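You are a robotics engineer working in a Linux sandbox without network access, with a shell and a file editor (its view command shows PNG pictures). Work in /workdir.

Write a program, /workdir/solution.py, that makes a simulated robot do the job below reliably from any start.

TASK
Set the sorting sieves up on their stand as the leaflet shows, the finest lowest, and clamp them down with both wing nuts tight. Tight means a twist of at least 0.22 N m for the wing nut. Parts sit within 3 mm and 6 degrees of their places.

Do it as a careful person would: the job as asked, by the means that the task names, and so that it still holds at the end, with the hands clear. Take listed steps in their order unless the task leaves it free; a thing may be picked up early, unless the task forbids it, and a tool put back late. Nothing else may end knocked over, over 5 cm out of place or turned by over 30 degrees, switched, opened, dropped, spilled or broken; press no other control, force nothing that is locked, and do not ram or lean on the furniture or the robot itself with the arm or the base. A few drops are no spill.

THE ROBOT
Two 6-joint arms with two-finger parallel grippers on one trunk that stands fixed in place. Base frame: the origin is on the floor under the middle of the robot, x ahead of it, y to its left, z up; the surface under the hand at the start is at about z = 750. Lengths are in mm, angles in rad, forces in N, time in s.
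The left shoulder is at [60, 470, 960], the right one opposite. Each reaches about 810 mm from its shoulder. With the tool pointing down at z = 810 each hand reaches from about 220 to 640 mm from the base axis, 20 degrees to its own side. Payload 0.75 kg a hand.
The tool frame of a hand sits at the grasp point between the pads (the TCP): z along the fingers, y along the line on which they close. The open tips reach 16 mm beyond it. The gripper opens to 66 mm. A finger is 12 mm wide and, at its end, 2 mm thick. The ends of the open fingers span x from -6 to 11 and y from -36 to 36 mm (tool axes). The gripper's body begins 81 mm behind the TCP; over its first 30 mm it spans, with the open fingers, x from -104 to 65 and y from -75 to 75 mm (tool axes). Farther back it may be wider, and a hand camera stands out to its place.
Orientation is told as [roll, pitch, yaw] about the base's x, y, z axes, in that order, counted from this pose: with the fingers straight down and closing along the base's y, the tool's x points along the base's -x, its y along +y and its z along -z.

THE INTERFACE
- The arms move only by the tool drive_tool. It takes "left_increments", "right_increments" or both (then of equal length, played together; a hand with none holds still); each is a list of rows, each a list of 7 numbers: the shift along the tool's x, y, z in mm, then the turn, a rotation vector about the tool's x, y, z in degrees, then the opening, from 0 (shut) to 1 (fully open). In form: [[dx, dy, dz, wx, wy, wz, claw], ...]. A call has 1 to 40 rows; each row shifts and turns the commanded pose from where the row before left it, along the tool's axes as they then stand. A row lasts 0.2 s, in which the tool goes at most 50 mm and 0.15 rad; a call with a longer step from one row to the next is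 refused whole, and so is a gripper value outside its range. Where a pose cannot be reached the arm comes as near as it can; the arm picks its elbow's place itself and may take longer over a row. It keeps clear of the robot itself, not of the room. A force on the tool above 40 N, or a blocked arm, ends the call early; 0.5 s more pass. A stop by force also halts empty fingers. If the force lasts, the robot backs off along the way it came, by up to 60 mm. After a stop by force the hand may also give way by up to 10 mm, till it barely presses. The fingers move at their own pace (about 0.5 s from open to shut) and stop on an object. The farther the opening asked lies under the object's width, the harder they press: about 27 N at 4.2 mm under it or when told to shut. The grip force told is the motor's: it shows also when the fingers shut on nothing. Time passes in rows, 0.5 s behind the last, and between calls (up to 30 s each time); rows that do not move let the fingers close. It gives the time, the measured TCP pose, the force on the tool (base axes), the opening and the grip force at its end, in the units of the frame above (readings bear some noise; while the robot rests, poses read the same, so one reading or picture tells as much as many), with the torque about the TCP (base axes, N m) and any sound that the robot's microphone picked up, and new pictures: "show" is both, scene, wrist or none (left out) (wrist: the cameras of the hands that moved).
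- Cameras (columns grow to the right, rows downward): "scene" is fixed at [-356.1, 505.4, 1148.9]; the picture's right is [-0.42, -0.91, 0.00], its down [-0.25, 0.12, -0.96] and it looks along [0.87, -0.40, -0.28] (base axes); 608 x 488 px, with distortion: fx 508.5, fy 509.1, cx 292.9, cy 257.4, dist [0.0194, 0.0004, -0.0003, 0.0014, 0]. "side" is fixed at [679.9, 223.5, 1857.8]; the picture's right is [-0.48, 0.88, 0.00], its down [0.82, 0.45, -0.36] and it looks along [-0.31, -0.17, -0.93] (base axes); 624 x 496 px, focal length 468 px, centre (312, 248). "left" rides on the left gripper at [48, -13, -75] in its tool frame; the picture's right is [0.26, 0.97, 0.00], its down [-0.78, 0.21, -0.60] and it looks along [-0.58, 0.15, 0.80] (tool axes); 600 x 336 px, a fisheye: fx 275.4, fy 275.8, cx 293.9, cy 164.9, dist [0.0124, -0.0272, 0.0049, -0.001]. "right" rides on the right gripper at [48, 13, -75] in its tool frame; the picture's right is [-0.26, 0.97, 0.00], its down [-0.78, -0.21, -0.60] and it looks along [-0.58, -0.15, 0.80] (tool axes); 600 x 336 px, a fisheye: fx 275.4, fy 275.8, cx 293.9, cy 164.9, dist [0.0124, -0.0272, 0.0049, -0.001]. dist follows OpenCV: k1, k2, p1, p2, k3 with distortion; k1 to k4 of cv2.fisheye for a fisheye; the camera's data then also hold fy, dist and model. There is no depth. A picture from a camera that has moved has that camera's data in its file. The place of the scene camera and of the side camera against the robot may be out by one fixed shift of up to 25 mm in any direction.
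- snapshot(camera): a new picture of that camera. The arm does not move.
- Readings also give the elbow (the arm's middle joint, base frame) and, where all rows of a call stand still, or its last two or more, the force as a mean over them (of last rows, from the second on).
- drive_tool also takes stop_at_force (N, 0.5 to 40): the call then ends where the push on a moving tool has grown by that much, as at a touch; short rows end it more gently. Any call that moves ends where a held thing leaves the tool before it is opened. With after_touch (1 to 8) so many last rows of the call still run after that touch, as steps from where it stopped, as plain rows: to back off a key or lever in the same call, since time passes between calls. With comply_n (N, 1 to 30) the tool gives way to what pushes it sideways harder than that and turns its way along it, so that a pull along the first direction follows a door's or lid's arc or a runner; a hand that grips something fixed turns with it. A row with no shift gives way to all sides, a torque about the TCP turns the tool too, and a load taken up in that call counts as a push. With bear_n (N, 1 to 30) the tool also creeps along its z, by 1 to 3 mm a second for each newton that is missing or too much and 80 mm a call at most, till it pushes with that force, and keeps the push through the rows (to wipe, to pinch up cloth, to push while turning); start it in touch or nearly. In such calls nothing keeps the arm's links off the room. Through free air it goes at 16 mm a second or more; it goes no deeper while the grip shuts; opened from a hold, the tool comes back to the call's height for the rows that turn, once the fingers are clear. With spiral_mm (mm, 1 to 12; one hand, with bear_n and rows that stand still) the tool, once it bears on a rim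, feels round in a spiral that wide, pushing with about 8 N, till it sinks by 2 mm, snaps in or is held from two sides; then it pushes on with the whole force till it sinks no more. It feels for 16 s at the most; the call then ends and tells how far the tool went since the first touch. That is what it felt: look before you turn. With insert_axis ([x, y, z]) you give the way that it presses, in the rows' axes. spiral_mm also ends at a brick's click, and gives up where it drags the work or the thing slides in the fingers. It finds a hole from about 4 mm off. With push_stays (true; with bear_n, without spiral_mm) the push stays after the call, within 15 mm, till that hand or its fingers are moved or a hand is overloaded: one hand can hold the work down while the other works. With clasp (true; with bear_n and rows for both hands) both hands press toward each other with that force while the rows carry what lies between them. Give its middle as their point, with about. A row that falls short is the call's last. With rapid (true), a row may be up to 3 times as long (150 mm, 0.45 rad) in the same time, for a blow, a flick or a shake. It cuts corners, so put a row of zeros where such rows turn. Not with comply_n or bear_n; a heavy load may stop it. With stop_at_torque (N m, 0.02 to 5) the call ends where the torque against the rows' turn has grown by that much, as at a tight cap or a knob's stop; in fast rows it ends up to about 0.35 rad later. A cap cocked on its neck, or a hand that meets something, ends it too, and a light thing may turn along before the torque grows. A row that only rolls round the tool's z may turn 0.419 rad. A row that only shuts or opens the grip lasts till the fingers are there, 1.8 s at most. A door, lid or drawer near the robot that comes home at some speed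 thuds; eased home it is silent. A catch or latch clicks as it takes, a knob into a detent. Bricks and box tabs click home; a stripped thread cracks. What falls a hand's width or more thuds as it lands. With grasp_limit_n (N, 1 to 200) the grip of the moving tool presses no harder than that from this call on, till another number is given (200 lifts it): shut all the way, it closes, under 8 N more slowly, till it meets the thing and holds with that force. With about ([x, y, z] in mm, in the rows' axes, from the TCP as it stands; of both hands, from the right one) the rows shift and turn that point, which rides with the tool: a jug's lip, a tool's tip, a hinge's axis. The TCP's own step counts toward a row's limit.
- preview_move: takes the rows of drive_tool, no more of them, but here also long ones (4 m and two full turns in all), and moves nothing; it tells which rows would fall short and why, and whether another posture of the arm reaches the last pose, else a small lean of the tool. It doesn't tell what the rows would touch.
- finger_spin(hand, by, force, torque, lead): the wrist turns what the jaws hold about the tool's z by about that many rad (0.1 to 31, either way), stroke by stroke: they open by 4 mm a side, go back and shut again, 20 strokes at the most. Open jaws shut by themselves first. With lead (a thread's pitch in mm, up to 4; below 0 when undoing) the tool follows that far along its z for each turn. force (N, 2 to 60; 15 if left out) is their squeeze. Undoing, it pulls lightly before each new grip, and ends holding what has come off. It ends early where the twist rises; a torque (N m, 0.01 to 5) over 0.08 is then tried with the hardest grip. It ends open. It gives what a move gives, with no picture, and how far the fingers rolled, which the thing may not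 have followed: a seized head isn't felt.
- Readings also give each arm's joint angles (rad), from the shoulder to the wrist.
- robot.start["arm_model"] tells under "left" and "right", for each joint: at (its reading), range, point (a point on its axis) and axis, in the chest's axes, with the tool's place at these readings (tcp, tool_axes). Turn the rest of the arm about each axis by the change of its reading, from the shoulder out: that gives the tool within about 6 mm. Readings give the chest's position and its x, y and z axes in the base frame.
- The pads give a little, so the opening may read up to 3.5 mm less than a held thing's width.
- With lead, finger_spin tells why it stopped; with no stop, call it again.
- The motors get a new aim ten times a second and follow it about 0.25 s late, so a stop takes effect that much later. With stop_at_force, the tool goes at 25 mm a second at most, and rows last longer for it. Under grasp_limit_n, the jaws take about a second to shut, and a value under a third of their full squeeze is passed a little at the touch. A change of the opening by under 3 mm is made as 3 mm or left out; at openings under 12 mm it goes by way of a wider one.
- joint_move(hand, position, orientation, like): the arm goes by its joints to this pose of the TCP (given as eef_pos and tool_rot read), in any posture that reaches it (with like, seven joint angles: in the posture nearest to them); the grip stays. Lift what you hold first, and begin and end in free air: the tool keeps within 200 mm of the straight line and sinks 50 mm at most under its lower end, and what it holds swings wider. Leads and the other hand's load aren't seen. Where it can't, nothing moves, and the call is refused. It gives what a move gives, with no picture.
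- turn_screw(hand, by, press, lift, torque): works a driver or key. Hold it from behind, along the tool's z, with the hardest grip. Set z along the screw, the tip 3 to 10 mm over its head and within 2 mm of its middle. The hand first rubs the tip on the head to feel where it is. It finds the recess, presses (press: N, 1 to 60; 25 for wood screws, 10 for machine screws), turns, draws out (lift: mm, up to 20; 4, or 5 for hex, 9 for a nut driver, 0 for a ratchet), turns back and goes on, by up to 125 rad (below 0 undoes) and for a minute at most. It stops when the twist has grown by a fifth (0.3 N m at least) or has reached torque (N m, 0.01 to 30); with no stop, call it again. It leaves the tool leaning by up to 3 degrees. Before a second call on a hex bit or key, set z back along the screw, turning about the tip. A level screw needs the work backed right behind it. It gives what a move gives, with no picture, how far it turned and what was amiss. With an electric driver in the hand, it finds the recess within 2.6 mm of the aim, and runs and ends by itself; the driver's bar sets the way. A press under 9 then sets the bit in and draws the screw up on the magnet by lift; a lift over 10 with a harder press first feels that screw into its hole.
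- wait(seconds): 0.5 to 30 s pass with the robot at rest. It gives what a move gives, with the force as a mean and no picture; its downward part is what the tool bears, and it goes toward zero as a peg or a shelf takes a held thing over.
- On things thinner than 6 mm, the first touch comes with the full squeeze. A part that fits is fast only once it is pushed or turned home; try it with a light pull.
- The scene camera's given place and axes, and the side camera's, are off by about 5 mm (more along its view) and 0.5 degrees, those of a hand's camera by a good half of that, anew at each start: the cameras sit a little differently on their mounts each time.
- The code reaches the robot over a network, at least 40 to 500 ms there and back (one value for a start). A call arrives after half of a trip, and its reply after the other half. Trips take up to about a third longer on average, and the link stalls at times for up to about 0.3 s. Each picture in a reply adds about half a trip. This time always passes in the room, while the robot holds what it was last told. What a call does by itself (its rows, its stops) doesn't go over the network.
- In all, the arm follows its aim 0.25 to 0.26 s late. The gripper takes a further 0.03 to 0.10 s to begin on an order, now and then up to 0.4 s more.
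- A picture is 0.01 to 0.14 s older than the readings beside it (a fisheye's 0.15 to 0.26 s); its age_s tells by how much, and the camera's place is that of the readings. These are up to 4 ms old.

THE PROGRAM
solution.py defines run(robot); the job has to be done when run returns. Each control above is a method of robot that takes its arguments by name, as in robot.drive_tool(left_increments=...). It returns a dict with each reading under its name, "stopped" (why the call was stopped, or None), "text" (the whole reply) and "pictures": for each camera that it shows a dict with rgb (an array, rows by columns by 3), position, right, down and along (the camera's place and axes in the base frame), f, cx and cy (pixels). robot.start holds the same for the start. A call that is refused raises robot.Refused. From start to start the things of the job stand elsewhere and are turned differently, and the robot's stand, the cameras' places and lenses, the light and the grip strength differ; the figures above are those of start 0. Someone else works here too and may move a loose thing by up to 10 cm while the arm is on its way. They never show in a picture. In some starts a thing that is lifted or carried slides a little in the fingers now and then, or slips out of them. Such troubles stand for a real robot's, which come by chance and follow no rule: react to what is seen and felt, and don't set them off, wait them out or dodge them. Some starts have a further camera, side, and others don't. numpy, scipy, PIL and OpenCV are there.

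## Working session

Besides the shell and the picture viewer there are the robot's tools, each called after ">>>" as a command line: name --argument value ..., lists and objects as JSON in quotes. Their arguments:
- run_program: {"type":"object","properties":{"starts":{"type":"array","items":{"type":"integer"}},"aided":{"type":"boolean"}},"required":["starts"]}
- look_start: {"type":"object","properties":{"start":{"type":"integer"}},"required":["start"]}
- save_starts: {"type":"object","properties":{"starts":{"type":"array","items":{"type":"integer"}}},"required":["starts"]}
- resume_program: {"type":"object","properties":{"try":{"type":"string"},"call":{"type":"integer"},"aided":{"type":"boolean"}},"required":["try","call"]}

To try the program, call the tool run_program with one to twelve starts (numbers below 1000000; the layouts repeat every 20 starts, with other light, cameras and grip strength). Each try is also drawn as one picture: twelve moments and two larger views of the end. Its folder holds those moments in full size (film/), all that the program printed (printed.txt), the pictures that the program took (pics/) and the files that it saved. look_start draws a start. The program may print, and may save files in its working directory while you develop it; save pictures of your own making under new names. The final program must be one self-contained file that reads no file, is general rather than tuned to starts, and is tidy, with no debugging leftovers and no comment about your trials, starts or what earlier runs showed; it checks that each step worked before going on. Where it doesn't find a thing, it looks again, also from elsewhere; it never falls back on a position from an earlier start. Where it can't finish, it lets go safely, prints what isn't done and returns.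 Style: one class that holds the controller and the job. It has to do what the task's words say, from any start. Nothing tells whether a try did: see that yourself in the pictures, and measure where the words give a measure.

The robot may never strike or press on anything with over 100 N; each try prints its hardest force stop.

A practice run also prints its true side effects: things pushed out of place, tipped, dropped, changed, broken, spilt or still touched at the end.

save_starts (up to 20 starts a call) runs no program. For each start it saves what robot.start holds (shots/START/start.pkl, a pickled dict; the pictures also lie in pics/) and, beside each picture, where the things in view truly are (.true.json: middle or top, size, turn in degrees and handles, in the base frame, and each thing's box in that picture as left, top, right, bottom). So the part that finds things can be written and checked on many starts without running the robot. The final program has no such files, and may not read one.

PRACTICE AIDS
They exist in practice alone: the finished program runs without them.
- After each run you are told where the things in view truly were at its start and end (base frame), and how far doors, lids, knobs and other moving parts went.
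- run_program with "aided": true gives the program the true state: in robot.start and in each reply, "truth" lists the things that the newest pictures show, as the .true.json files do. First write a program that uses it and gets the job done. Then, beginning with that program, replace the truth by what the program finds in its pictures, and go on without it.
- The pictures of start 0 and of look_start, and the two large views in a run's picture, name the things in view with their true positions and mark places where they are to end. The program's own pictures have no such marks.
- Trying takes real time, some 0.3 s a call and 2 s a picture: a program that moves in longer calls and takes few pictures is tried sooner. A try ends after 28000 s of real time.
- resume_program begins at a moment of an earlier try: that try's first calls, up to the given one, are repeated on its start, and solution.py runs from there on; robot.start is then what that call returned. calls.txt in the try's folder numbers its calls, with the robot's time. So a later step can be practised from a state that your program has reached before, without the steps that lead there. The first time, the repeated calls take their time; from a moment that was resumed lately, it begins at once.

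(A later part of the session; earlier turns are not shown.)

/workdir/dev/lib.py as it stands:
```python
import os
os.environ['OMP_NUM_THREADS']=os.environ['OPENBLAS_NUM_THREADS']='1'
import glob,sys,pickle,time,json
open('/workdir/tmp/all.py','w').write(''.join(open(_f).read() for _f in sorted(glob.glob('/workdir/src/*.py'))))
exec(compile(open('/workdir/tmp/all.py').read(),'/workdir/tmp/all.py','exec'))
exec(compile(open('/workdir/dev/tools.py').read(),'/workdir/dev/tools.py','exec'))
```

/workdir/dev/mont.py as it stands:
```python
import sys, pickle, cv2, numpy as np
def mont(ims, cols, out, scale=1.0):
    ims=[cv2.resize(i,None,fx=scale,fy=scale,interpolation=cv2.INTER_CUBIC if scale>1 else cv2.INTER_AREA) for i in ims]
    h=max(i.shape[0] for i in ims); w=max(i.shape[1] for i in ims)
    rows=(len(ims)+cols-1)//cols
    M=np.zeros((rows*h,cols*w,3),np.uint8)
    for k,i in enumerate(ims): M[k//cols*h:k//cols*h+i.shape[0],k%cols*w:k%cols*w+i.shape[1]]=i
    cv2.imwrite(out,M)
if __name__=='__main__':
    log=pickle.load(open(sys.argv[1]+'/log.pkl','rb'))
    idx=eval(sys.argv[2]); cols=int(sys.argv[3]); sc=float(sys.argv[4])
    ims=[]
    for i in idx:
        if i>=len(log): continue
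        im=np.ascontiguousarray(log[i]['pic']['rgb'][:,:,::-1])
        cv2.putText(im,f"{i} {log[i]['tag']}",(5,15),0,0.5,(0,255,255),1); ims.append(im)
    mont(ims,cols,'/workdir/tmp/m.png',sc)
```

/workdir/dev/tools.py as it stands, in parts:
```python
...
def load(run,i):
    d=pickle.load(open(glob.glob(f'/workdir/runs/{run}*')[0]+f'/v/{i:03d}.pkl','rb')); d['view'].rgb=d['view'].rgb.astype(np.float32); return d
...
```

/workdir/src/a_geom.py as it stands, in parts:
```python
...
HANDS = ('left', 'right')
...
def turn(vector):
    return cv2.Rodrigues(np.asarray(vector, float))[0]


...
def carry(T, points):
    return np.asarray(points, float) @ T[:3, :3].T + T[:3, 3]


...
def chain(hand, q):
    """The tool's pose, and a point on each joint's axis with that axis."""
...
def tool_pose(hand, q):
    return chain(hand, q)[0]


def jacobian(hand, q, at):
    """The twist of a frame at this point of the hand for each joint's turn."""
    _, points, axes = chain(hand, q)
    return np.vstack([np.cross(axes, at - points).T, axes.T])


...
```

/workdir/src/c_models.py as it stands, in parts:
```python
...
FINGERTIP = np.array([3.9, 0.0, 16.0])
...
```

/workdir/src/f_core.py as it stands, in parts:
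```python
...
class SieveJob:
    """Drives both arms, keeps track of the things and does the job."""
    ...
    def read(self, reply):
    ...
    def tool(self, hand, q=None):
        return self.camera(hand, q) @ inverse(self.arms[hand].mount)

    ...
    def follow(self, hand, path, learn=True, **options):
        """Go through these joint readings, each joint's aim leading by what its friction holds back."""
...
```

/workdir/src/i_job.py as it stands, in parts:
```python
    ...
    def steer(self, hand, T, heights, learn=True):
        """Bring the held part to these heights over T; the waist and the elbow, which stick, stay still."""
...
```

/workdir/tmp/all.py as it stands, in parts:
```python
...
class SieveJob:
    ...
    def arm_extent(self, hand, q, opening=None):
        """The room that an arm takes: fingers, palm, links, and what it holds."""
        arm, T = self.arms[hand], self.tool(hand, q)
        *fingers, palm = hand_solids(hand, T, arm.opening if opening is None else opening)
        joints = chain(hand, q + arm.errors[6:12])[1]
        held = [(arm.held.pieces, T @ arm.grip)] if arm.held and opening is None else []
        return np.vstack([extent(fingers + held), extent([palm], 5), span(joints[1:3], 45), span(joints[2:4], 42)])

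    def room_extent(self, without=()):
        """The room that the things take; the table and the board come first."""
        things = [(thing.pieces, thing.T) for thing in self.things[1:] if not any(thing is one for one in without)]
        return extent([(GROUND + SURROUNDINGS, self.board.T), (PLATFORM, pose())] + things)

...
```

```bash
cd /workdir && cat > dev/brief.py <<'EOF'
import re,sys
for l in sys.stdin:
    l=re.sub(r'-?\d+\.\d\d+',lambda m:f'{float(m.group()):.2f}' if 0.3<float(m.group())<1 and len(m.group())>5 else f'{float(m.group()):.1f}',l.rstrip()); l=re.sub(r' +',' ',l).replace(', ',',').replace('[ ','[').replace(' ]',']')
    if l.strip(): print(l[:190])
EOF
grep -v -E "look#|^part|^picked|^\[|^MEAS|^CHECK|^open" runs/015_start19/printed.txt | sed -n '1,/yoke/p' | python3 dev/brief.py; sed -n '/= clamp/,$p' runs/015_start19/printed.txt | grep -v "look#" | python3 dev/brief.py
```

```text
===== catch pan
right lean 30.0 cam below [0.9 0.9 1.1 -0.6 1.0 1.5]
at grasp [-0.6 0.9 0.4 0. 0.0 -0.]
peck [-0.2 -0.4 7.3 -0.9 14.8 13.2] [0.3 1.7 4.6 8.9 10.9 17.5] [0.9 2.4 3.1] [([475,-18,793],-45,0,[776,811])]
peck [-1.2 -1.9 4. -7.5 18.2 16.3] [-0.6 1. 2.6 7.5 13.4 21.6] [2.7 4.2 1.5] [([475,-19,792],-45,0,[774,809])]
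home [-0.3 1.2 2.0 9.2 13.2 23.7] [2.3 3. 2.8]
END [2.7 1.2 2.2 47.2 -71.0 0.1] 0.7 [([476,-19,792],-42,6,[769,814])] [([475,-20,838],-90,0,[759,917])]
===== fine sieve
left lean 30.0 cam above [-1.0 0.9 1.0 0.2 0.8 2.5]
at grasp [-0.3 0.0 0.5 -0. -0. 0.]
peck [-0.1 0.4 9.2 3.5 2.7 19.5] [0.9 -0.8 5.3 1.8 -2.8 15.9] [-1.4 2.3 4.5] [([479,-19,823],39,1,[804,841])]
peck [0.2 -0.0 7.2 6.1 1.7 16.8] [0.9 -1.2 6.1 1.5 -1.0 22.0] [-4.5 5.1 3.9] [([479,-20,823],39,1,[804,841])]
peck [-0.8 1.0 5.1 10.9 4.4 23.7] [0.8 -0.4 6.3 1.9 -1.6 27.4] [-4. 4.7 4.2] [([479,-19,823],40,2,[805,842])]
peck [-0.9 0.4 4.3 8.5 1.4 19.6] [0.9 -1.6 6.6 -1.0 -5.8 25.5] [1.4 -1.4 3.7] [([479,-20,823],39,2,[804,842])]
peck [0.2 0.2 8.6 8.2 0.8 27.7] [0.2 -0.8 6.6 3.7 2.5 33.3] [-8.6 12.1 1.2] [([479,-20,823],40,2,[804,842])]
peck [-0.3 0.3 6.1 10.1 3.1 30.1] [0.7 -1.1 7.0 2.4 -0.3 34.1] [-7.5 9.9 2.1] [([479,-20,823],40,3,[804,843])]
peck [0.5 -1.6 8.3 3.2 2.9 30.3] [1.5 -2.4 10.0 0.0 0.6 35.6] [-2.6 4. 2.9] [([480,-22,826],40,3,[807,845])]
peck [0.5 -0.3 11.8 9.7 6.7 41.2] [1.3 -2.0 8.5 7.1 5.6 42.0] [-6. 8.3 1.1] [([480,-21,825],40,2,[806,843])]
END [-0.4 -0.6 2.4 8.2 -103.2 0.] 0.9 [([473,-21,820],39,6,[796,843])] [([475,-20,838],-90,0,[759,917])]
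===== medium sieve
right lean 10.0 cam above [0.8 0.8 0.9 0.2 1.2 2.3]
at grasp [1.2 -0.0 0.5 -0. 0. 0.]
peck [1.1 1.4 10.1 2.7 1.8 1.2] [-0.6 0.1 2.2 -10.7 13.3 2.7] [-5.6 -7.6 0.3] [([474,-20,846],-79,1,[827,864])]
home [0.0 0.8 1.1 -6.6 10.4 1.5] [-4.1 -4.1 2.2]
END [0.3 0.3 0.7 -8.4 -7.4 -0.] 0.9 [([475,-19,845],-79,0,[827,862])] [([475,-20,838],-90,0,[759,917])]
===== coarse sieve
left lean 20.0 cam above [-0.8 0.8 0.9 -0.3 1.2 -2.4]
at grasp [-0.6 -0.1 -0.6 -0. 0. 0.]
peck [0.6 0.7 7.4 2.8 -2.3 -0.3] [-0.0 0.4 1.4 5.7 2.8 -4.6] [-11.7 11.5 -1.] [([476,-19,873],14,0,[855,891])]
home [0.6 -1.2 1.6 -0.5 0.1 -13.9] [0.6 -0.4 2.4]
END [0.5 -0.9 1.1 6.5 11.5 0.] 1.0 [([476,-22,873],13,0,[855,890])] [([475,-20,838],-90,0,[759,917])]
===== sieve lid
left lean 30.0 cam above [-0.8 0.8 1.0 -0.4 0.9 -2.5]
at grasp [-0.3 -1.2 0.1 -0.0 -0. -0.]
peck [-0.4 0.3 6.4 2.8 3.9 2.6] [1. -0.4 3.5 2.6 -3.9 -2.5] [1. -0.7 3.8] [([477,-22,901],-65,1,[885,917])]
home [0.4 -1.3 1.2 5.3 -0.8 -11.6] [2.3 -1.7 4.7]
END [-0.0 -0.6 1.2 4.9 -0.3 -0.] 0.8 [([475,-21,899],-65,0,[883,914])] [([475,-20,838],-90,0,[759,917])]
===== clamp yoke
===== clamp yoke
right lean 20.0 cam above [0.7 0.7 1.0 0.3 1.2 2.1]
part [-1.1 -0.5 -0.1 0. -0. 0.] 1.00 98
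at grasp [0.1 0.6 0.2 0.0 0. -0.]
picked t267 tip [357.8 -56.1 788.5] F [4.9 7.6 -6.5] M [0.0 -0.1 0.0] w 31.2 32.9 e [2. 39. 1. 12. -4. -18.]
[([358,-27,790],-90,0,[784,795])]
MEAS [0.8 0.5 0.5 8.0 -4.4 -4.4] 0.9 219 est [474.9 -19.9 930.2] 0.2 [([475,-20,930],-90,1,[924,935])]
CHECKPOINT 169 169
MEAS [-0.1 -0.1 -0.1 0.3 1.4 1.1] 0.9 219 est [476.0 -20.2 929.0] 0.2 [([476,-20,928],-90,1,[923,934])]
peck [-0.2 -0.7 23.2 -10.6 11.2 0.9] [0.6 0.5 21.0 -6.5 9.5 -0.6] [-4.1 -3.5 0.4] [([476,-20,919],-90,1,[913,925])]
home [0.1 0.7 2.7 -21.0 28.7 0.1] [-6.5 -6.3 1.4]
MEAS [-0.1 -0.2 0.1 3.5 -1.1 0.7] 0.9 211 est [475.1 -19.4 900.8] 1.9 [([475,-19,900],-90,2,[893,907])]
MEAS [0.4 0.1 -0.2 -6.3 0.3 1.6] 0.9 219 est [474.2 -21.2 920.6] 1.3 [([474,-21,923],-90,1,[916,929])]
peck [-0.6 -0.1 25.5 -11.2 6.6 -1.1] [0.4 0.4 21.8 -11.2 6.6 -1.0] [-0.3 -0.3 0.9] [([476,-19,919],-90,1,[913,925])]
home [0.3 0.6 2.5 -25.6 24.0 -0.9] [-9.1 -7.8 1.]
MEAS [-0.3 -0.2 0.1 4.0 2.2 -1.3] 0.9 210 est [475.1 -19.4 900.6] 1.9 [([475,-19,900],-90,2,[893,908])]
MEAS [-0.5 -0.4 -0.6 -1.5 4.4 -0.6] 0.8 220 est [473.7 -21.5 923.0] 1.2 [([474,-21,923],-90,1,[917,930])]
peck [0.1 0.6 27.3 -4.3 4.1 -1.5] [0.5 0.7 24.1 -5.3 4.2 1.7] [-2.6 -4.1 2.8] [([476,-19,922],-90,0,[917,928])]
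peck [0.4 0.2 25.9 -4.2 2.2 -2.0] [0.7 0.8 24.2 -4.2 2.4 3.0] [1.6 0.3 4.6] [([476,-18,923],-90,0,[917,928])]
peck [0.3 1.3 28.0 0.8 1.6 1.6] [-0.1 -0.4 20.5 -11.4 8.6 2.5] [-2.5 -1.8 1.2] [([476,-20,919],-90,1,[913,925])]
home [0.1 0.3 1.5 -22.8 24.1 -0.0] [2.6 0.6 5.4]
MEAS [0.5 0.2 0.8 5.8 -3.0 0.8] 0.9 207 est [475.7 -19.5 900.3] 1.6 [([476,-19,900],-90,2,[893,907])]
open [([476,-19,899],-90,1,[893,905])]
END [0.7 0.4 1.4 -4.6 -2.2 0.3] 0.9 [([476,-19,899],-90,1,[893,905])] [([475,-20,838],-90,0,[759,917])]
CHECKPOINT 202 202
NUT 0.78 117 [484.6 -161.3 768.3] 90.6 [0. 0. 1.] [([485,-160,768],-90,0,[759,778]),([392,-247,766],58,90,[754,779])]
===== wing nut
right lean 40.0 cam above [0.8 0.7 1.1 0.5 0.8 2.3]
part [0.5 1.1 0.0 -0. 0. -0.0] 0.77 113
at grasp [-0.9 0.7 0.4 0. -0. 0.]
picked t338 tip [479.8 -157.3 802.6] F [5.3 5.9 -6.1] M [0.1 0.0 0.1] w 33.8 32.9 e [-7. 32. -5. 13. -6. -8.]
[([477,-157,802],-90,1,[792,812])]
MEAS [0.4 -0.5 0.6 -14.1 18.3 -2.9] 0.8 185 est [476.4 36.8 932.1] 2.1 [([477,37,931],-15,2,[921,941])]
CHECKPOINT 218 218
MEAS [-0.1 -0.0 -0.3 1.7 -2.6 3.1] 0.8 183 est [473.6 38.6 929.6] 0.7 [([474,39,929],-15,0,[920,938])]
peck [-0.5 -1.2 7.4 -19.9 7.1 -4.3] [-0.4 0.1 3.0 -17.9 6.8 2.0] [-6.6 -6. 0.7] [([475,38,921],-15,1,[912,931])]
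home [0.0 0.5 1.4 -20.6 3.6 2.8] [-3.2 -4.1 4.7]
MEAS [-0.2 -0.9 -0.1 7.4 -12.2 0.8] 0.8 186 est [474.8 37.7 920.3] 0.9 [([475,38,919],-15,0,[910,928])]
open [([475,38,919],-15,0,[910,928])]
END [-0.0 -0.2 0.7 5.0 5.5 2.6] 0.8 [([475,38,919],-15,0,[910,928])] [([475,-20,838],-90,0,[759,917])]
CHECKPOINT 231 231
NUT 0.87 114 [392. -247.3 766.2] 59.3 [0.3 1.0 0.] [([475,38,919],-15,0,[910,928]),([392,-247,766],58,90,[754,779])]
===== wing nut
right lean 60.0 cam above [0.5 0.6 1.6 1.3 0.9 1.2]
part [0.0 -0.4 0.1 0.0 -0.0 0.0] 0.81 116
at grasp [-0.2 0.1 1.2 0. 0. 0.]
picked t395 tip [402.1 -251.3 792.3] F [-0.5 0.5 -5.] M [0.1 -0.2 -0.0] w 32.9 32.9 e [8. 37. 5. 2. 3. -6.]
[([401,-250,796],59,90,[783,809])]
 SOUND heard thud
 SOUND heard thud
Traceback (most recent call last):
 File "solution.py",line 1214,in run
 put(j,p,j.stand.T@pose(p=(0,side*58,150.8)),None)
 ~~~^^^^^^^^^^^^^^^^^^^^^^^^^^^^^^^^^^^^^^^^^^^^^^^
 File "solution.py",line 1188,in put
 j.travel(h,shifted(m.goal,(mouth+11)*Z)@inverse(a.grip))
 ~~~~~~~~^^^^^^^^^^^^^^^^^^^^^^^^^^^^^^^^^^^^^^^^^^^^^^^^
 File "solution.py",line 968,in travel
 raise Setback(f'the {hand} arm was stopped: {stopped}')
<run_path>.Setback: the right arm was stopped: stopped in row 14 (right hand): the held thing left the tool; the commanded pose is now the measured one
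```

```bash
cd /workdir && grep -v -E "look#|^part|^picked|^\[|^MEAS|^CHECK|^open|^at g" runs/015_start8/printed.txt | sed -n '1,/yoke/p' | python3 dev/brief.py; sed -n '/= clamp/,$p' runs/015_start8/printed.txt | grep -v -E "look#|^  " | python3 dev/brief.py
```

```text
===== catch pan
right lean 40.0 cam below [0.8 1. 0.9 -0.3 0.6 0.6]
peck [-0.5 -1.2 5.5 -4.1 17. 5.8] [0.2 0.4 5.7 0.5 11.7 11.3] [-0.4 -0.7 2.8] [([575,-20,794],-28,2,[776,813])]
peck [-1.1 -2.1 5.4 -11.7 12.0 17.1] [0.1 -0.0 5.3 -0.3 2.3 19.2] [-0.3 -1.1 1.5] [([575,-20,794],-28,2,[775,813])]
peck [-0.5 -1.9 5.2 -9.3 7.6 16.3] [-0.9 -0.3 2.6 5.8 2.1 15.1] [1. 0.1 1.6] [([574,-21,791],-28,2,[773,810])]
home [-0.1 0.7 2.4 11.4 -5.0 16.7] [3.7 3.1 2.6]
END [-0.4 0.6 -0. 26.6 26.4 -0.0] 0.8 [([575,-20,789],-28,0,[771,806])] [([575,-20,838],-90,0,[759,917])]
===== fine sieve
left lean 40.0 cam above [-0.9 1.1 0.7 0.4 0.7 2.6]
peck [-1.1 1.6 5.6 -0.6 -0.2 6.1] [-1.2 0.5 1.7 -2.4 -3.0 -2.4] [2.4 -3.5 1.9] [([574,-19,818],28,0,[801,836])]
home [-0.8 1.1 0.3 -1.4 -11.1 -7.1] [-9.8 12.8 4.1]
END [-0.6 1.1 0.4 6.2 -8.0 0.] 0.9 [([574,-19,817],28,0,[799,834])] [([575,-20,838],-90,0,[759,917])]
===== medium sieve
right lean 30.0 cam below [0.8 1.0 0.7 0.0 0.9 -0.0]
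peck [-2.3 -2.4 0.8 -4.8 7.8 -3.2] [-1.1 0.3 1.5 7.4 0.2 -1.7] [3.7 3.7 2.2] [([574,-19,846],-113,1,[828,864])]
home [-0.8 -0.4 0.7 2.6 -4.9 -11.8] [-12.2 -12.7 0.8]
END [-1.5 -1. 0.3 4.4 2.7 0.] 0.8 [([573,-21,845],-113,0,[827,862])] [([575,-20,838],-90,0,[759,917])]
===== coarse sieve
left lean 40.0 cam below [-0.8 0.9 0.8 -0.2 0.7 0.4]
peck [-0.2 -0.8 7.8 -0.1 5.8 -3.7] [-0.5 -0.3 2.6 3.2 10.0 -5.5] [1.3 -0.4 2.9] [([573,-22,875],33,0,[857,893])]
home [0.6 -0.3 0.2 1.2 4.6 9.5] [4.2 -3.6 4.]
END [0.4 -0.7 0.8 -6.3 -6.5 0.] 0.9 [([575,-20,873],34,0,[855,890])] [([575,-20,838],-90,0,[759,917])]
===== sieve lid
left lean 40.0 cam below [-0.8 0.9 0.7 0.0 0.8 0.1]
peck [-1.3 1.2 4.2 4.0 8.9 7.8] [-1.1 1.8 -0.1 6.1 6.6 8.1] [-8.8 9. -0.2] [([574,-19,898],148,0,[883,914])]
home [0.1 -0.8 -0.2 0.1 5.6 5.5] [-8.6 7.1 3.]
END [0.4 -1.1 0.8 12.4 -5.0 -0.] 0.8 [([575,-21,899],147,0,[883,914])] [([575,-20,838],-90,0,[759,917])]
===== clamp yoke
===== clamp yoke
right lean 40.0 cam above [0.5 1.0 0.6 0.7 1.2 1.9]
part [-0. -0.1 0.0 0. 0. 0.] 0.95 130
at grasp [-0.0 -0.0 -0.2 0. 0. -0.]
picked t279 tip [460. -59.2 792.2] F [8.2 5.4 -7.] M [0.0 -0.1 -0.0] w 31.3 33.4 e [9. 41. 3. -1. -6. -2.]
[([460,-29,793],-90,0,[787,798])]
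MEAS [-0.1 0.6 0.2 -0.3 3.8 -0.0] 0.9 227 est [574.2 -21.9 928.2] 0.7 [([574,-22,928],-90,0,[923,934])]
CHECKPOINT 161 161
MEAS [-0.3 0.1 0.1 6.2 2.4 0.1] 0.9 227 est [574.0 -21.7 922.2] 0.6 [([574,-21,922],-90,0,[917,928])]
peck [-1.0 -0.6 23.8 6.6 3.2 0.6] [-1.2 -1.6 13.1 -0.3 11.4 -0.9] [-8. -3.5 0.5] [([574,-21,911],-90,0,[906,916])]
home [0.1 -0.8 0.8 2.8 19.9 3.6] [3.7 1.2 5.9]
MEAS [-0.1 0.1 0.1 -0.3 -2.4 -2.2] 0.9 209 est [575.1 -20.8 898.9] 1.0 [([575,-20,899],-90,1,[894,905])]
open [([575,-21,899],-90,0,[894,904])]
END [-0.5 -0.9 0.6 0.8 15. -0.2] 0.9 [([575,-21,898],-90,0,[893,903])] [([575,-20,838],-90,0,[759,917])]
CHECKPOINT 174 174
NUT 0.76 117 [515.0 -276.9 766.2] -79.1 [0.3 1.0 0.] [([515,-277,766],-81,90,[754,779]),([440,-298,766],-81,90,[754,779])]
===== wing nut
right lean 70.0 cam above [0.9 0.9 1.0 -1.4 0.6 -1.5]
Traceback (most recent call last):
<run_path>.Setback: the left arm was stopped: stopped in row 8 (left hand): the force on the tool passed its limit at 40 N (the readings are from after the stop); the commanded pose is now t
```

```bash
cd /workdir
cat >> dev/tools.py <<'EOF'
def follows(run):
    L=[]; f=open(glob.glob(f'/workdir/runs/{run}*')[0]+'/follow.pkl','rb')
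    while True:
        try: L.append(Record(**pickle.load(f)))
        except EOFError: return L
def offline(path):
    j=SieveJob.__new__(SieveJob); vars(j).update(pickle.load(open(path,'rb'))[1]); return j
EOF
python3 - <<'EOF'
exec(open('/workdir/dev/lib.py').read())
f=follows('015_start8')[-1]; j=offline('/workdir/runs/015_start8/ck_174.pkl')
print(f.hand,f.q0,f.path[-1],f.q,len(f.path),f.force)
room=j.room_extent()
for k,q in enumerate(f.path[:12]):
    A=j.arm_extent('left',q); S=np.maximum(A[:,None,0]-room[:,1],room[:,0]-A[:,None,1]).max(2)
    print(k,q,carry(j.tool('left',q),FINGERTIP),S.min(),np.unravel_index(S.argmin(),S.shape))
print(j.tool('left',f.q))
EOF
ls runs/015_start8/film | tail -2; tail -4 runs/015_start8/calls.txt
```

```text
left [-0.46  0.89  1.12 -1.46  1.04  0.4 ] [-0.26  0.89  1.18 -1.65  1.33 -1.03] [-0.44  0.86  1.01 -1.27  1.11  0.02] 17 [-3.   2.5 -2.6]
0 [-0.46  0.88  1.11 -1.45  1.04  0.38] [551.66  30.97 930.3 ] -3.001068 (np.int64(3), np.int64(22))
1 [-0.46  0.86  1.1  -1.43  1.05  0.34] [552.05  30.44 945.05] 5.0338745 (np.int64(3), np.int64(22))
2 [-0.46  0.83  1.07 -1.4   1.06  0.28] [552.12  30.04 967.08] 21.308044 (np.int64(3), np.int64(10))
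3 [-0.46  0.79  1.04 -1.36  1.07  0.21] [551.3   30.26 996.29] 47.57959 (np.int64(3), np.int64(10))
4 [-0.46  0.74  1.   -1.31  1.09  0.11] [ 548.9    31.64 1031.65] 80.0 (np.int64(10), np.int64(6))
5 [-0.44  0.76  1.02 -1.35  1.11 -0.01] [ 552.15   40.8  1023.06] 75.632385 (np.int64(3), np.int64(10))
6 [-0.41  0.77  1.04 -1.39  1.14 -0.14] [ 555.54   50.34 1014.54] 71.70929 (np.int64(3), np.int64(10))
7 [-0.39  0.79  1.06 -1.42  1.17 -0.27] [ 559.04   60.19 1006.59] 70.196045 (np.int64(3), np.int64(10))
8 [-0.37  0.81  1.08 -1.46  1.2  -0.39] [562.66  70.35 999.14] 71.044495 (np.int64(3), np.int64(10))
9 [-0.35  0.82  1.1  -1.5   1.22 -0.52] [566.4   80.85 992.13] 72.87543 (np.int64(3), np.int64(22))
10 [-0.33  0.84  1.12 -1.53  1.25 -0.64] [570.25  91.69 985.52] 76.02936 (np.int64(3), np.int64(22))
11 [-0.3   0.85  1.14 -1.57  1.28 -0.77] [574.2  102.89 979.24] 69.17685 (np.int64(8), np.int64(5))
[[ -0.98  -0.16  -0.06 557.4 ]
 [ -0.01   0.35  -0.94  56.81]
 [  0.17  -0.92  -0.34 953.06]
 [  0.     0.     0.     1.  ]]
10_285s.png
11_325s.png
175 319.6 s drive_tool
176 319.9 s snapshot
177 323.5 s drive_tool
178 324.4 s joint_move
```

```bash
cd /workdir && cat > tmp/t_lag.py <<'EOF'
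exec(open('/workdir/dev/lib.py').read())
def feats(h,q):
    T,P,A=chain(h,q)
    # torque on each joint of unit weights at elbow, wrist, and moments of the hand along tool z and x
    f=lambda p:np.cross(p-P,-Z)
    tq=lambda v:(v*A).sum(1)
    return np.array([tq(f(P[2]))*[1,1,0,0,0,0],tq(f(P[3])),tq(np.cross(T[:3,2],-Z)[None])*100,tq(np.cross(T[:3,0],-Z)[None])*100]).T/100
for run in ('015_start19','015_start8'):
  for h in HANDS:
    L=[f for f in follows(run) if f.hand==h and not f.stopped and f.who in('travel','glide')]
    print(run,h)
    for k in range(6):
        R=[];y=[]
        for f in L:
            P=np.vstack([f.q0,f.path])[:,k]; d=np.diff(P); w=np.sign(d[-1]); n=len(d)
            while n>0 and np.sign(d[n-1])==w: n-=1
            if abs(P[-1]-P[n])<0.02: continue
            R.append(np.r_[feats(h,f.q)[k],-w]); y.append((f.q-f.aim)[k]*1e3)
        R=np.array(R);y=np.array(y); use={0:[4],1:[1,2,4],2:[1,2,4],3:[2,3,4],4:[2,3,4],5:[3,4]}[k]
        c=np.linalg.lstsq(R[:,use],y,rcond=None)[0]; c0=np.linalg.lstsq(np.c_[np.ones(len(y)),R[:,4]],y,rcond=None)[0]
        print('  ',k,len(y),c,'res %.1f'%(y-R[:,use]@c).std(),'| const',c0,'res %.1f'%(y-c0[0]-c0[1]*R[:,4]).std())
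EOF
python3 tmp/t_lag.py
```

```text
015_start19 left
   0 11 [5.04] res 1.1 | const [0.21 5.13] res 1.1
   1 23 [ 4.79  0.39 13.05] res 4.1 | const [23.33 12.51] res 4.8
   2 23 [2.69 2.01 9.34] res 5.2 | const [7.57 9.63] res 5.2
   3 17 [ 7.13 -2.98  2.74] res 3.0 | const [1.83 3.37] res 3.9
   4 23 [5.35 3.29 2.74] res 4.1 | const [0.81 1.94] res 5.2
   5 23 [-1.14  7.43] res 3.6 | const [0.27 7.49] res 3.6
015_start19 right
   0 14 [5.14] res 1.7 | const [-1.27  5.5 ] res 1.6
   1 35 [ 4.49  8.63 12.79] res 3.4 | const [22.5  13.18] res 5.0
   2 27 [ 2.56 -8.58  6.74] res 6.1 | const [4.93 7.33] res 6.5
   3 22 [13.1   0.41  1.8 ] res 4.9 | const [1.05 2.03] res 6.8
   4 33 [7.33 2.57 2.73] res 5.0 | const [1.46 2.52] res 5.4
   5 29 [-3.32  5.74] res 6.3 | const [-0.7  5.9] res 6.3
015_start8 left
   0 17 [6.03] res 1.8 | const [-1.68  5.14] res 1.7
   1 24 [ 4.11  7.02 13.59] res 4.1 | const [22.15 11.96] res 6.9
   2 17 [ 4.48 -5.47  9.04] res 8.4 | const [10.53  8.74] res 8.4
   3 19 [ 5.64 -1.12  2.51] res 3.3 | const [3.1  2.44] res 3.1
   4 23 [4.06 2.84 3.12] res 5.3 | const [-2.12  3.31] res 5.4
   5 20 [6.18 4.95] res 3.9 | const [-1.34  4.37] res 4.6
015_start8 right
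   0 11 [4.52] res 1.2 | const [1.22 3.97] res 1.1
   1 23 [ 3.22 14.32 12.93] res 5.4 | const [20.86 12.92] res 6.6
   2 22 [  8.44 -21.09   8.39] res 11.3 | const [14.67  8.42] res 12.1
   3 16 [ 6.16 -2.93  1.06] res 3.2 | const [1.58 1.48] res 5.3
   4 23 [ 2.79 -0.07  3.77] res 7.1 | const [-1.49  4.09] res 7.3
   5 20 [-0.55  5.25] res 4.1 | const [-2.06  5.26] res 4.1
```

```bash
cd /workdir && cat >> tmp/t_lag.py <<'EOF'
EOF
python3 - <<'EOF'
src=open('/workdir/tmp/t_lag.py').read(); exec(src[:src.index('for run in')])
G=np.array([[0,0,0,0],[0,4.3,4,0],[0,3.2,2,0],[0,0,5,1],[0,0,5.5,2.8],[0,0,0,2]]); F=np.array([5.2,13,8.5,2.2,3,5.8])
E=[]
for run in ('015_start19','015_start8'):
    for f in follows(run):
        if f.stopped or f.who not in('travel','glide'): continue
        P=np.vstack([f.q0,f.path]); d=np.diff(P,axis=0); w=np.sign(d[-1]); run_=np.abs(P[-1]-P[max(0,len(P)-5)])
        if run_[1]<.015 or run_[2]<.015: continue
        r=(f.q-f.aim)*1e3-(feats(f.hand,f.q)*G).sum(1)+w*F
        T=tool_pose(f.hand,f.q); c=jacobian(f.hand,f.q,T[:3,3])@r/1e3; W=turn(f.q[0]*Z)
        last=W.T@(tool_pose(f.hand,P[-1])-tool_pose(f.hand,P[-2]))[:3,3]
        E.append(np.r_[r,W.T@c[:3],W.T@c[3:]*1e3,f.q[2],last,w[1:3]])
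E=np.array(E); print(len(E)); print(E.mean(0)); print(E.std(0)); print(np.corrcoef(E[:,:6].T))
E=E[np.argsort(E[:,12])]
for e in E[::3]: print(e[[1,2,4]].round(),e[6:9].round(1),e[10].round(),'q3',e[12].round(2),'last',e[13:16].round(1),e[16:])
EOF
```

```text
72
[-0.02  1.05 -0.74  1.15  0.37 -0.92 -0.04  0.1  -0.47  0.59  0.65 -0.08  1.29 -0.06 -0.    0.01  0.11 -0.03]
[2.64 5.37 9.92 4.61 6.03 5.41 1.22 1.31 1.61 2.73 3.91 3.93 0.42 0.49 0.51 1.57 0.99 1.  ]
[[ 1.   -0.03  0.01 -0.19  0.11  0.25]
 [-0.03  1.   -0.85 -0.02  0.71  0.16]
 [ 0.01 -0.85  1.   -0.05 -0.84 -0.09]
 [-0.19 -0.02 -0.05  1.   -0.1  -0.76]
 [ 0.11  0.71 -0.84 -0.1   1.    0.21]
 [ 0.25  0.16 -0.09 -0.76  0.21  1.  ]]
[-11.  26. -17.] [-0.8 -1.2 -1.4] -1.0 q3 0.53 last [0.5 0.4 1.5] [ 1. -1.]
[-18.  35. -18.] [-1.4  1.   0. ] -1.0 q3 0.6 last [-0.3 -0.6  2. ] [-1. -1.]
[-3.  1.  1.] [-0.   0.2  2. ] -2.0 q3 0.69 last [ 0.4 -0.9 -2.1] [ 1. -1.]
[ -6.  24. -10.] [-2.8 -0.6 -4.5] 8.0 q3 0.75 last [-0.2  0.1 -0.1] [-1.  1.]
[ 4.  0. -0.] [-0.4  0.8 -2.6] 1.0 q3 0.81 last [-0.7 -0.2  2. ] [-1.  1.]
[ 4. -2.  4.] [-0.5 -0.1 -1.8] 5.0 q3 0.85 last [ 0.5  0.8 -2.4] [1. 1.]
[ 1. -2.  4.] [-0.4  0.2 -0. ] 1.0 q3 0.91 last [-0.  -0.2 -0. ] [ 1. -1.]
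[ 2. -7.  4.] [0.9 0.2 1.3] -2.0 q3 0.96 last [ 0.6  0.2 -0.5] [ 1. -1.]
[  8. -16.   4.] [2.5 0.9 1.4] -4.0 q3 1.05 last [ 0.6 -0.9 -0.1] [ 1. -1.]
[ 4. -6.  7.] [-0.8  4.1 -1.4] 5.0 q3 1.1 last [-0.2 -0.   2. ] [-1. -1.]
[-0.  7. -5.] [-0.8 -3.  -1.2] -2.0 q3 1.13 last [-0.1  0.  -2.1] [1. 1.]
[ 10. -15.   6.] [ 0.8 -1.6 -1.3] 1.0 q3 1.18 last [-0.2  0.  -2.3] [1. 1.]
[-4.  3.  2.] [-1.1  0.7  0.8] 2.0 q3 1.34 last [ 0.5 -0.6 -0.5] [ 1. -1.]
[-4. -1.  4.] [-0.8 -0.1  2.2] -2.0 q3 1.47 last [-1.7  0.2 -0.2] [-1.  1.]
[ -2.   3. -11.] [0.7 0.5 0.4] -5.0 q3 1.49 last [ 0.3  0.5 -1.9] [ 1. -1.]
[-1.  7. -5.] [-1.4 -0.4 -1.3] -1.0 q3 1.54 last [-0.2  0.5 -1.9] [1. 1.]
[1. 6. 1.] [-2.3 -2.1 -1.4] 7.0 q3 1.59 last [-0.3 -0.1 -2. ] [1. 1.]
[  6. -11.   6.] [1.7 1.5 0.2] 0.0 q3 1.62 last [ 0.4 -0.4  2. ] [-1. -1.]
[-2.  1. -3.] [0.5 1.7 0.7] -3.0 q3 1.65 last [-0.3  0.4 -1.9] [1. 1.]
[ 0. -2.  1.] [0.4 0.6 0.3] -1.0 q3 1.71 last [0.2 0.5 2.1] [-1. -1.]
[ 4. -4.  2.] [ 0.1  1.9 -0.8] 4.0 q3 1.74 last [-0.1 -0.  -2. ] [1. 1.]
[ 2. -1.  2.] [-0.8 -0.  -1. ] 6.0 q3 1.76 last [-0.2 -0.5 -1.8] [1. 1.]
[-6. 12. -2.] [-3.4  1.9 -0.6] 4.0 q3 1.82 last [-0.1 -0.  -1.9] [1. 1.]
[ 0. -1.  3.] [-0.  -0.6  0.1] -2.0 q3 1.93 last [-0.  -1.3 -0.1] [-1.  1.]
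```

```bash
cd /workdir && cat dev/e6.py | cut -c1-200; ls runs; head -c 1500 runs/008*/printed.txt
```

```text
def run(robot):
    d = Dev(robot); L = []; H = ('left', 'right')
    def both(Ts, tag, extra=0, **kw):
        if kw.get('jm'):
            for h,T in Ts.items():
                d.last=robot.joint_move(hand=h,position=T[:3,3].tolist(),orientation=Rot.from_matrix(T[:3,:3]@R0).as_euler('xyz').tolist()); d.cmd[h]=T
        else:
            rows = {h: d.rows(h, Ts[h], 30, 0.12) for h in Ts}
            n = max(len(r) for r in rows.values()) + extra
            try: d.last = robot.drive_tool(**{h + '_increments': rows[h] + still(d, h, n - len(rows[h])) for h in Ts}, **kw)
            except robot.Refused as e:
                for h in Ts: d.last = robot.drive_tool(**{h + '_increments': rows[h]}, **kw)
        L.append(dict(tag=tag, cmd={k: v.copy() for k, v in d.cmd.items()}, read={k: v for k, v in d.last.items() if k not in ('pictures', 'truth')}))
    base = {'left': pose(toolR(-45, 25), [475, 100, 980]), 'right': pose(toolR(45, 25), [475, -100, 980])}
    both(base, 'go'); q={h:ARM[h].ik(base[h]) for h in H}
    def js(jl,jr,s,tag,**kw): both({h:ARM[h].fk(q[h]+np.eye(6)[j]*s/1000) for h,j in zip(H,(jl,jr))},tag,**kw)
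    for kw in (dict(comply_n=30),dict(stop_at_force=39),dict(rapid=True),dict(jm=1)):
        for s in range(1,21): js(4,3,s,'ramp',**kw)
        for k in range(15): js(4,3,k%2*20,'alt',**kw)
        print(kw,d.last['t'],d.last['text'][-200:])
        pickle.dump(L, open('L.pkl', 'wb'))
002_start0
003_start13
003_start19
003_start8
004_start19
005_start19
006_start13
006_start19
007_start19
008_start19
009_start19
010_start19
011_start19
012_start19
013_start19
013_start8
014_start19
014_start8
015_start19
015_start8
{'comply_n': 30} 30.0 ut the tool's z of: [2.967, -3.142]
right joints allow a turn about the tool's z of: [3.142, -2.967]
chest position: [-0.0, -0.0, 959.8]
chest axes: [[1.0, 0.0, 0.0], [0.0, 1.0, 0.0], [0.0, 0.0, 1.0]]
{'stop_at_force': 39} 58.0 ut the tool's z of: [2.967, -3.142]
right joints allow a turn about the tool's z of: [3.142, -2.967]
chest position: [-0.0, -0.0, 959.8]
chest axes: [[1.0, 0.0, 0.0], [0.0, 1.0, 0.0], [0.0, 0.0, 1.0]]
{'rapid': True} 85.8 ut the tool's z of: [2.967, -3.142]
right joints allow a turn about the tool's z of: [3.142, -2.967]
chest position: [-0.0, -0.0, 959.8]
chest axes: [[1.0, 0.0, 0.0], [0.0, 1.0, 0.0], [0.0, 0.0, 1.0]]
{'jm': 1} 141.4 ht_joint angles: [0.719, 0.431, 0.0, 1.33, 0.04, 0.974, -0.082]
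right_elbow: [195.0, -352.0, 1207.9]
chest position: [-0.0, -0.0, 959.8]
chest axes: [[1.0, 0.0, 0.0], [0.0, 1.0, 0.0], [0.0, 0.0, 1.0]]
```

```bash
cd /workdir && wc -l src/*.py dev/*.py && ls runs | tail -20
```

```text
  193 src/a_geom.py
  105 src/b_solids.py
   64 src/c_models.py
  242 src/d_vision.py
   24 src/d_w.py
   96 src/e_plan.py
  183 src/f_core.py
  115 src/g_move.py
   60 src/i_job.py
   49 dev/ba.py
   49 dev/ba2.py
   49 dev/ba3.py
   91 dev/base.py
    4 dev/brief.py
   31 dev/cam.py
   35 dev/e1.py
   39 dev/e2.py
   37 dev/e3.py
   47 dev/e4.py
   20 dev/e5.py
   21 dev/e6.py
   29 dev/e7.py
   42 dev/e8.py
   88 dev/fit0.py
   48 dev/harness.py
    6 dev/lib.py
   17 dev/mont.py
   15 dev/show.py
   50 dev/tools.py
 1849 total
002_start0
003_start13
003_start19
003_start8
004_start19
005_start19
006_start13
006_start19
007_start19
008_start19
009_start19
010_start19
011_start19
012_start19
013_start19
013_start8
014_start19
014_start8
015_start19
015_start8
```

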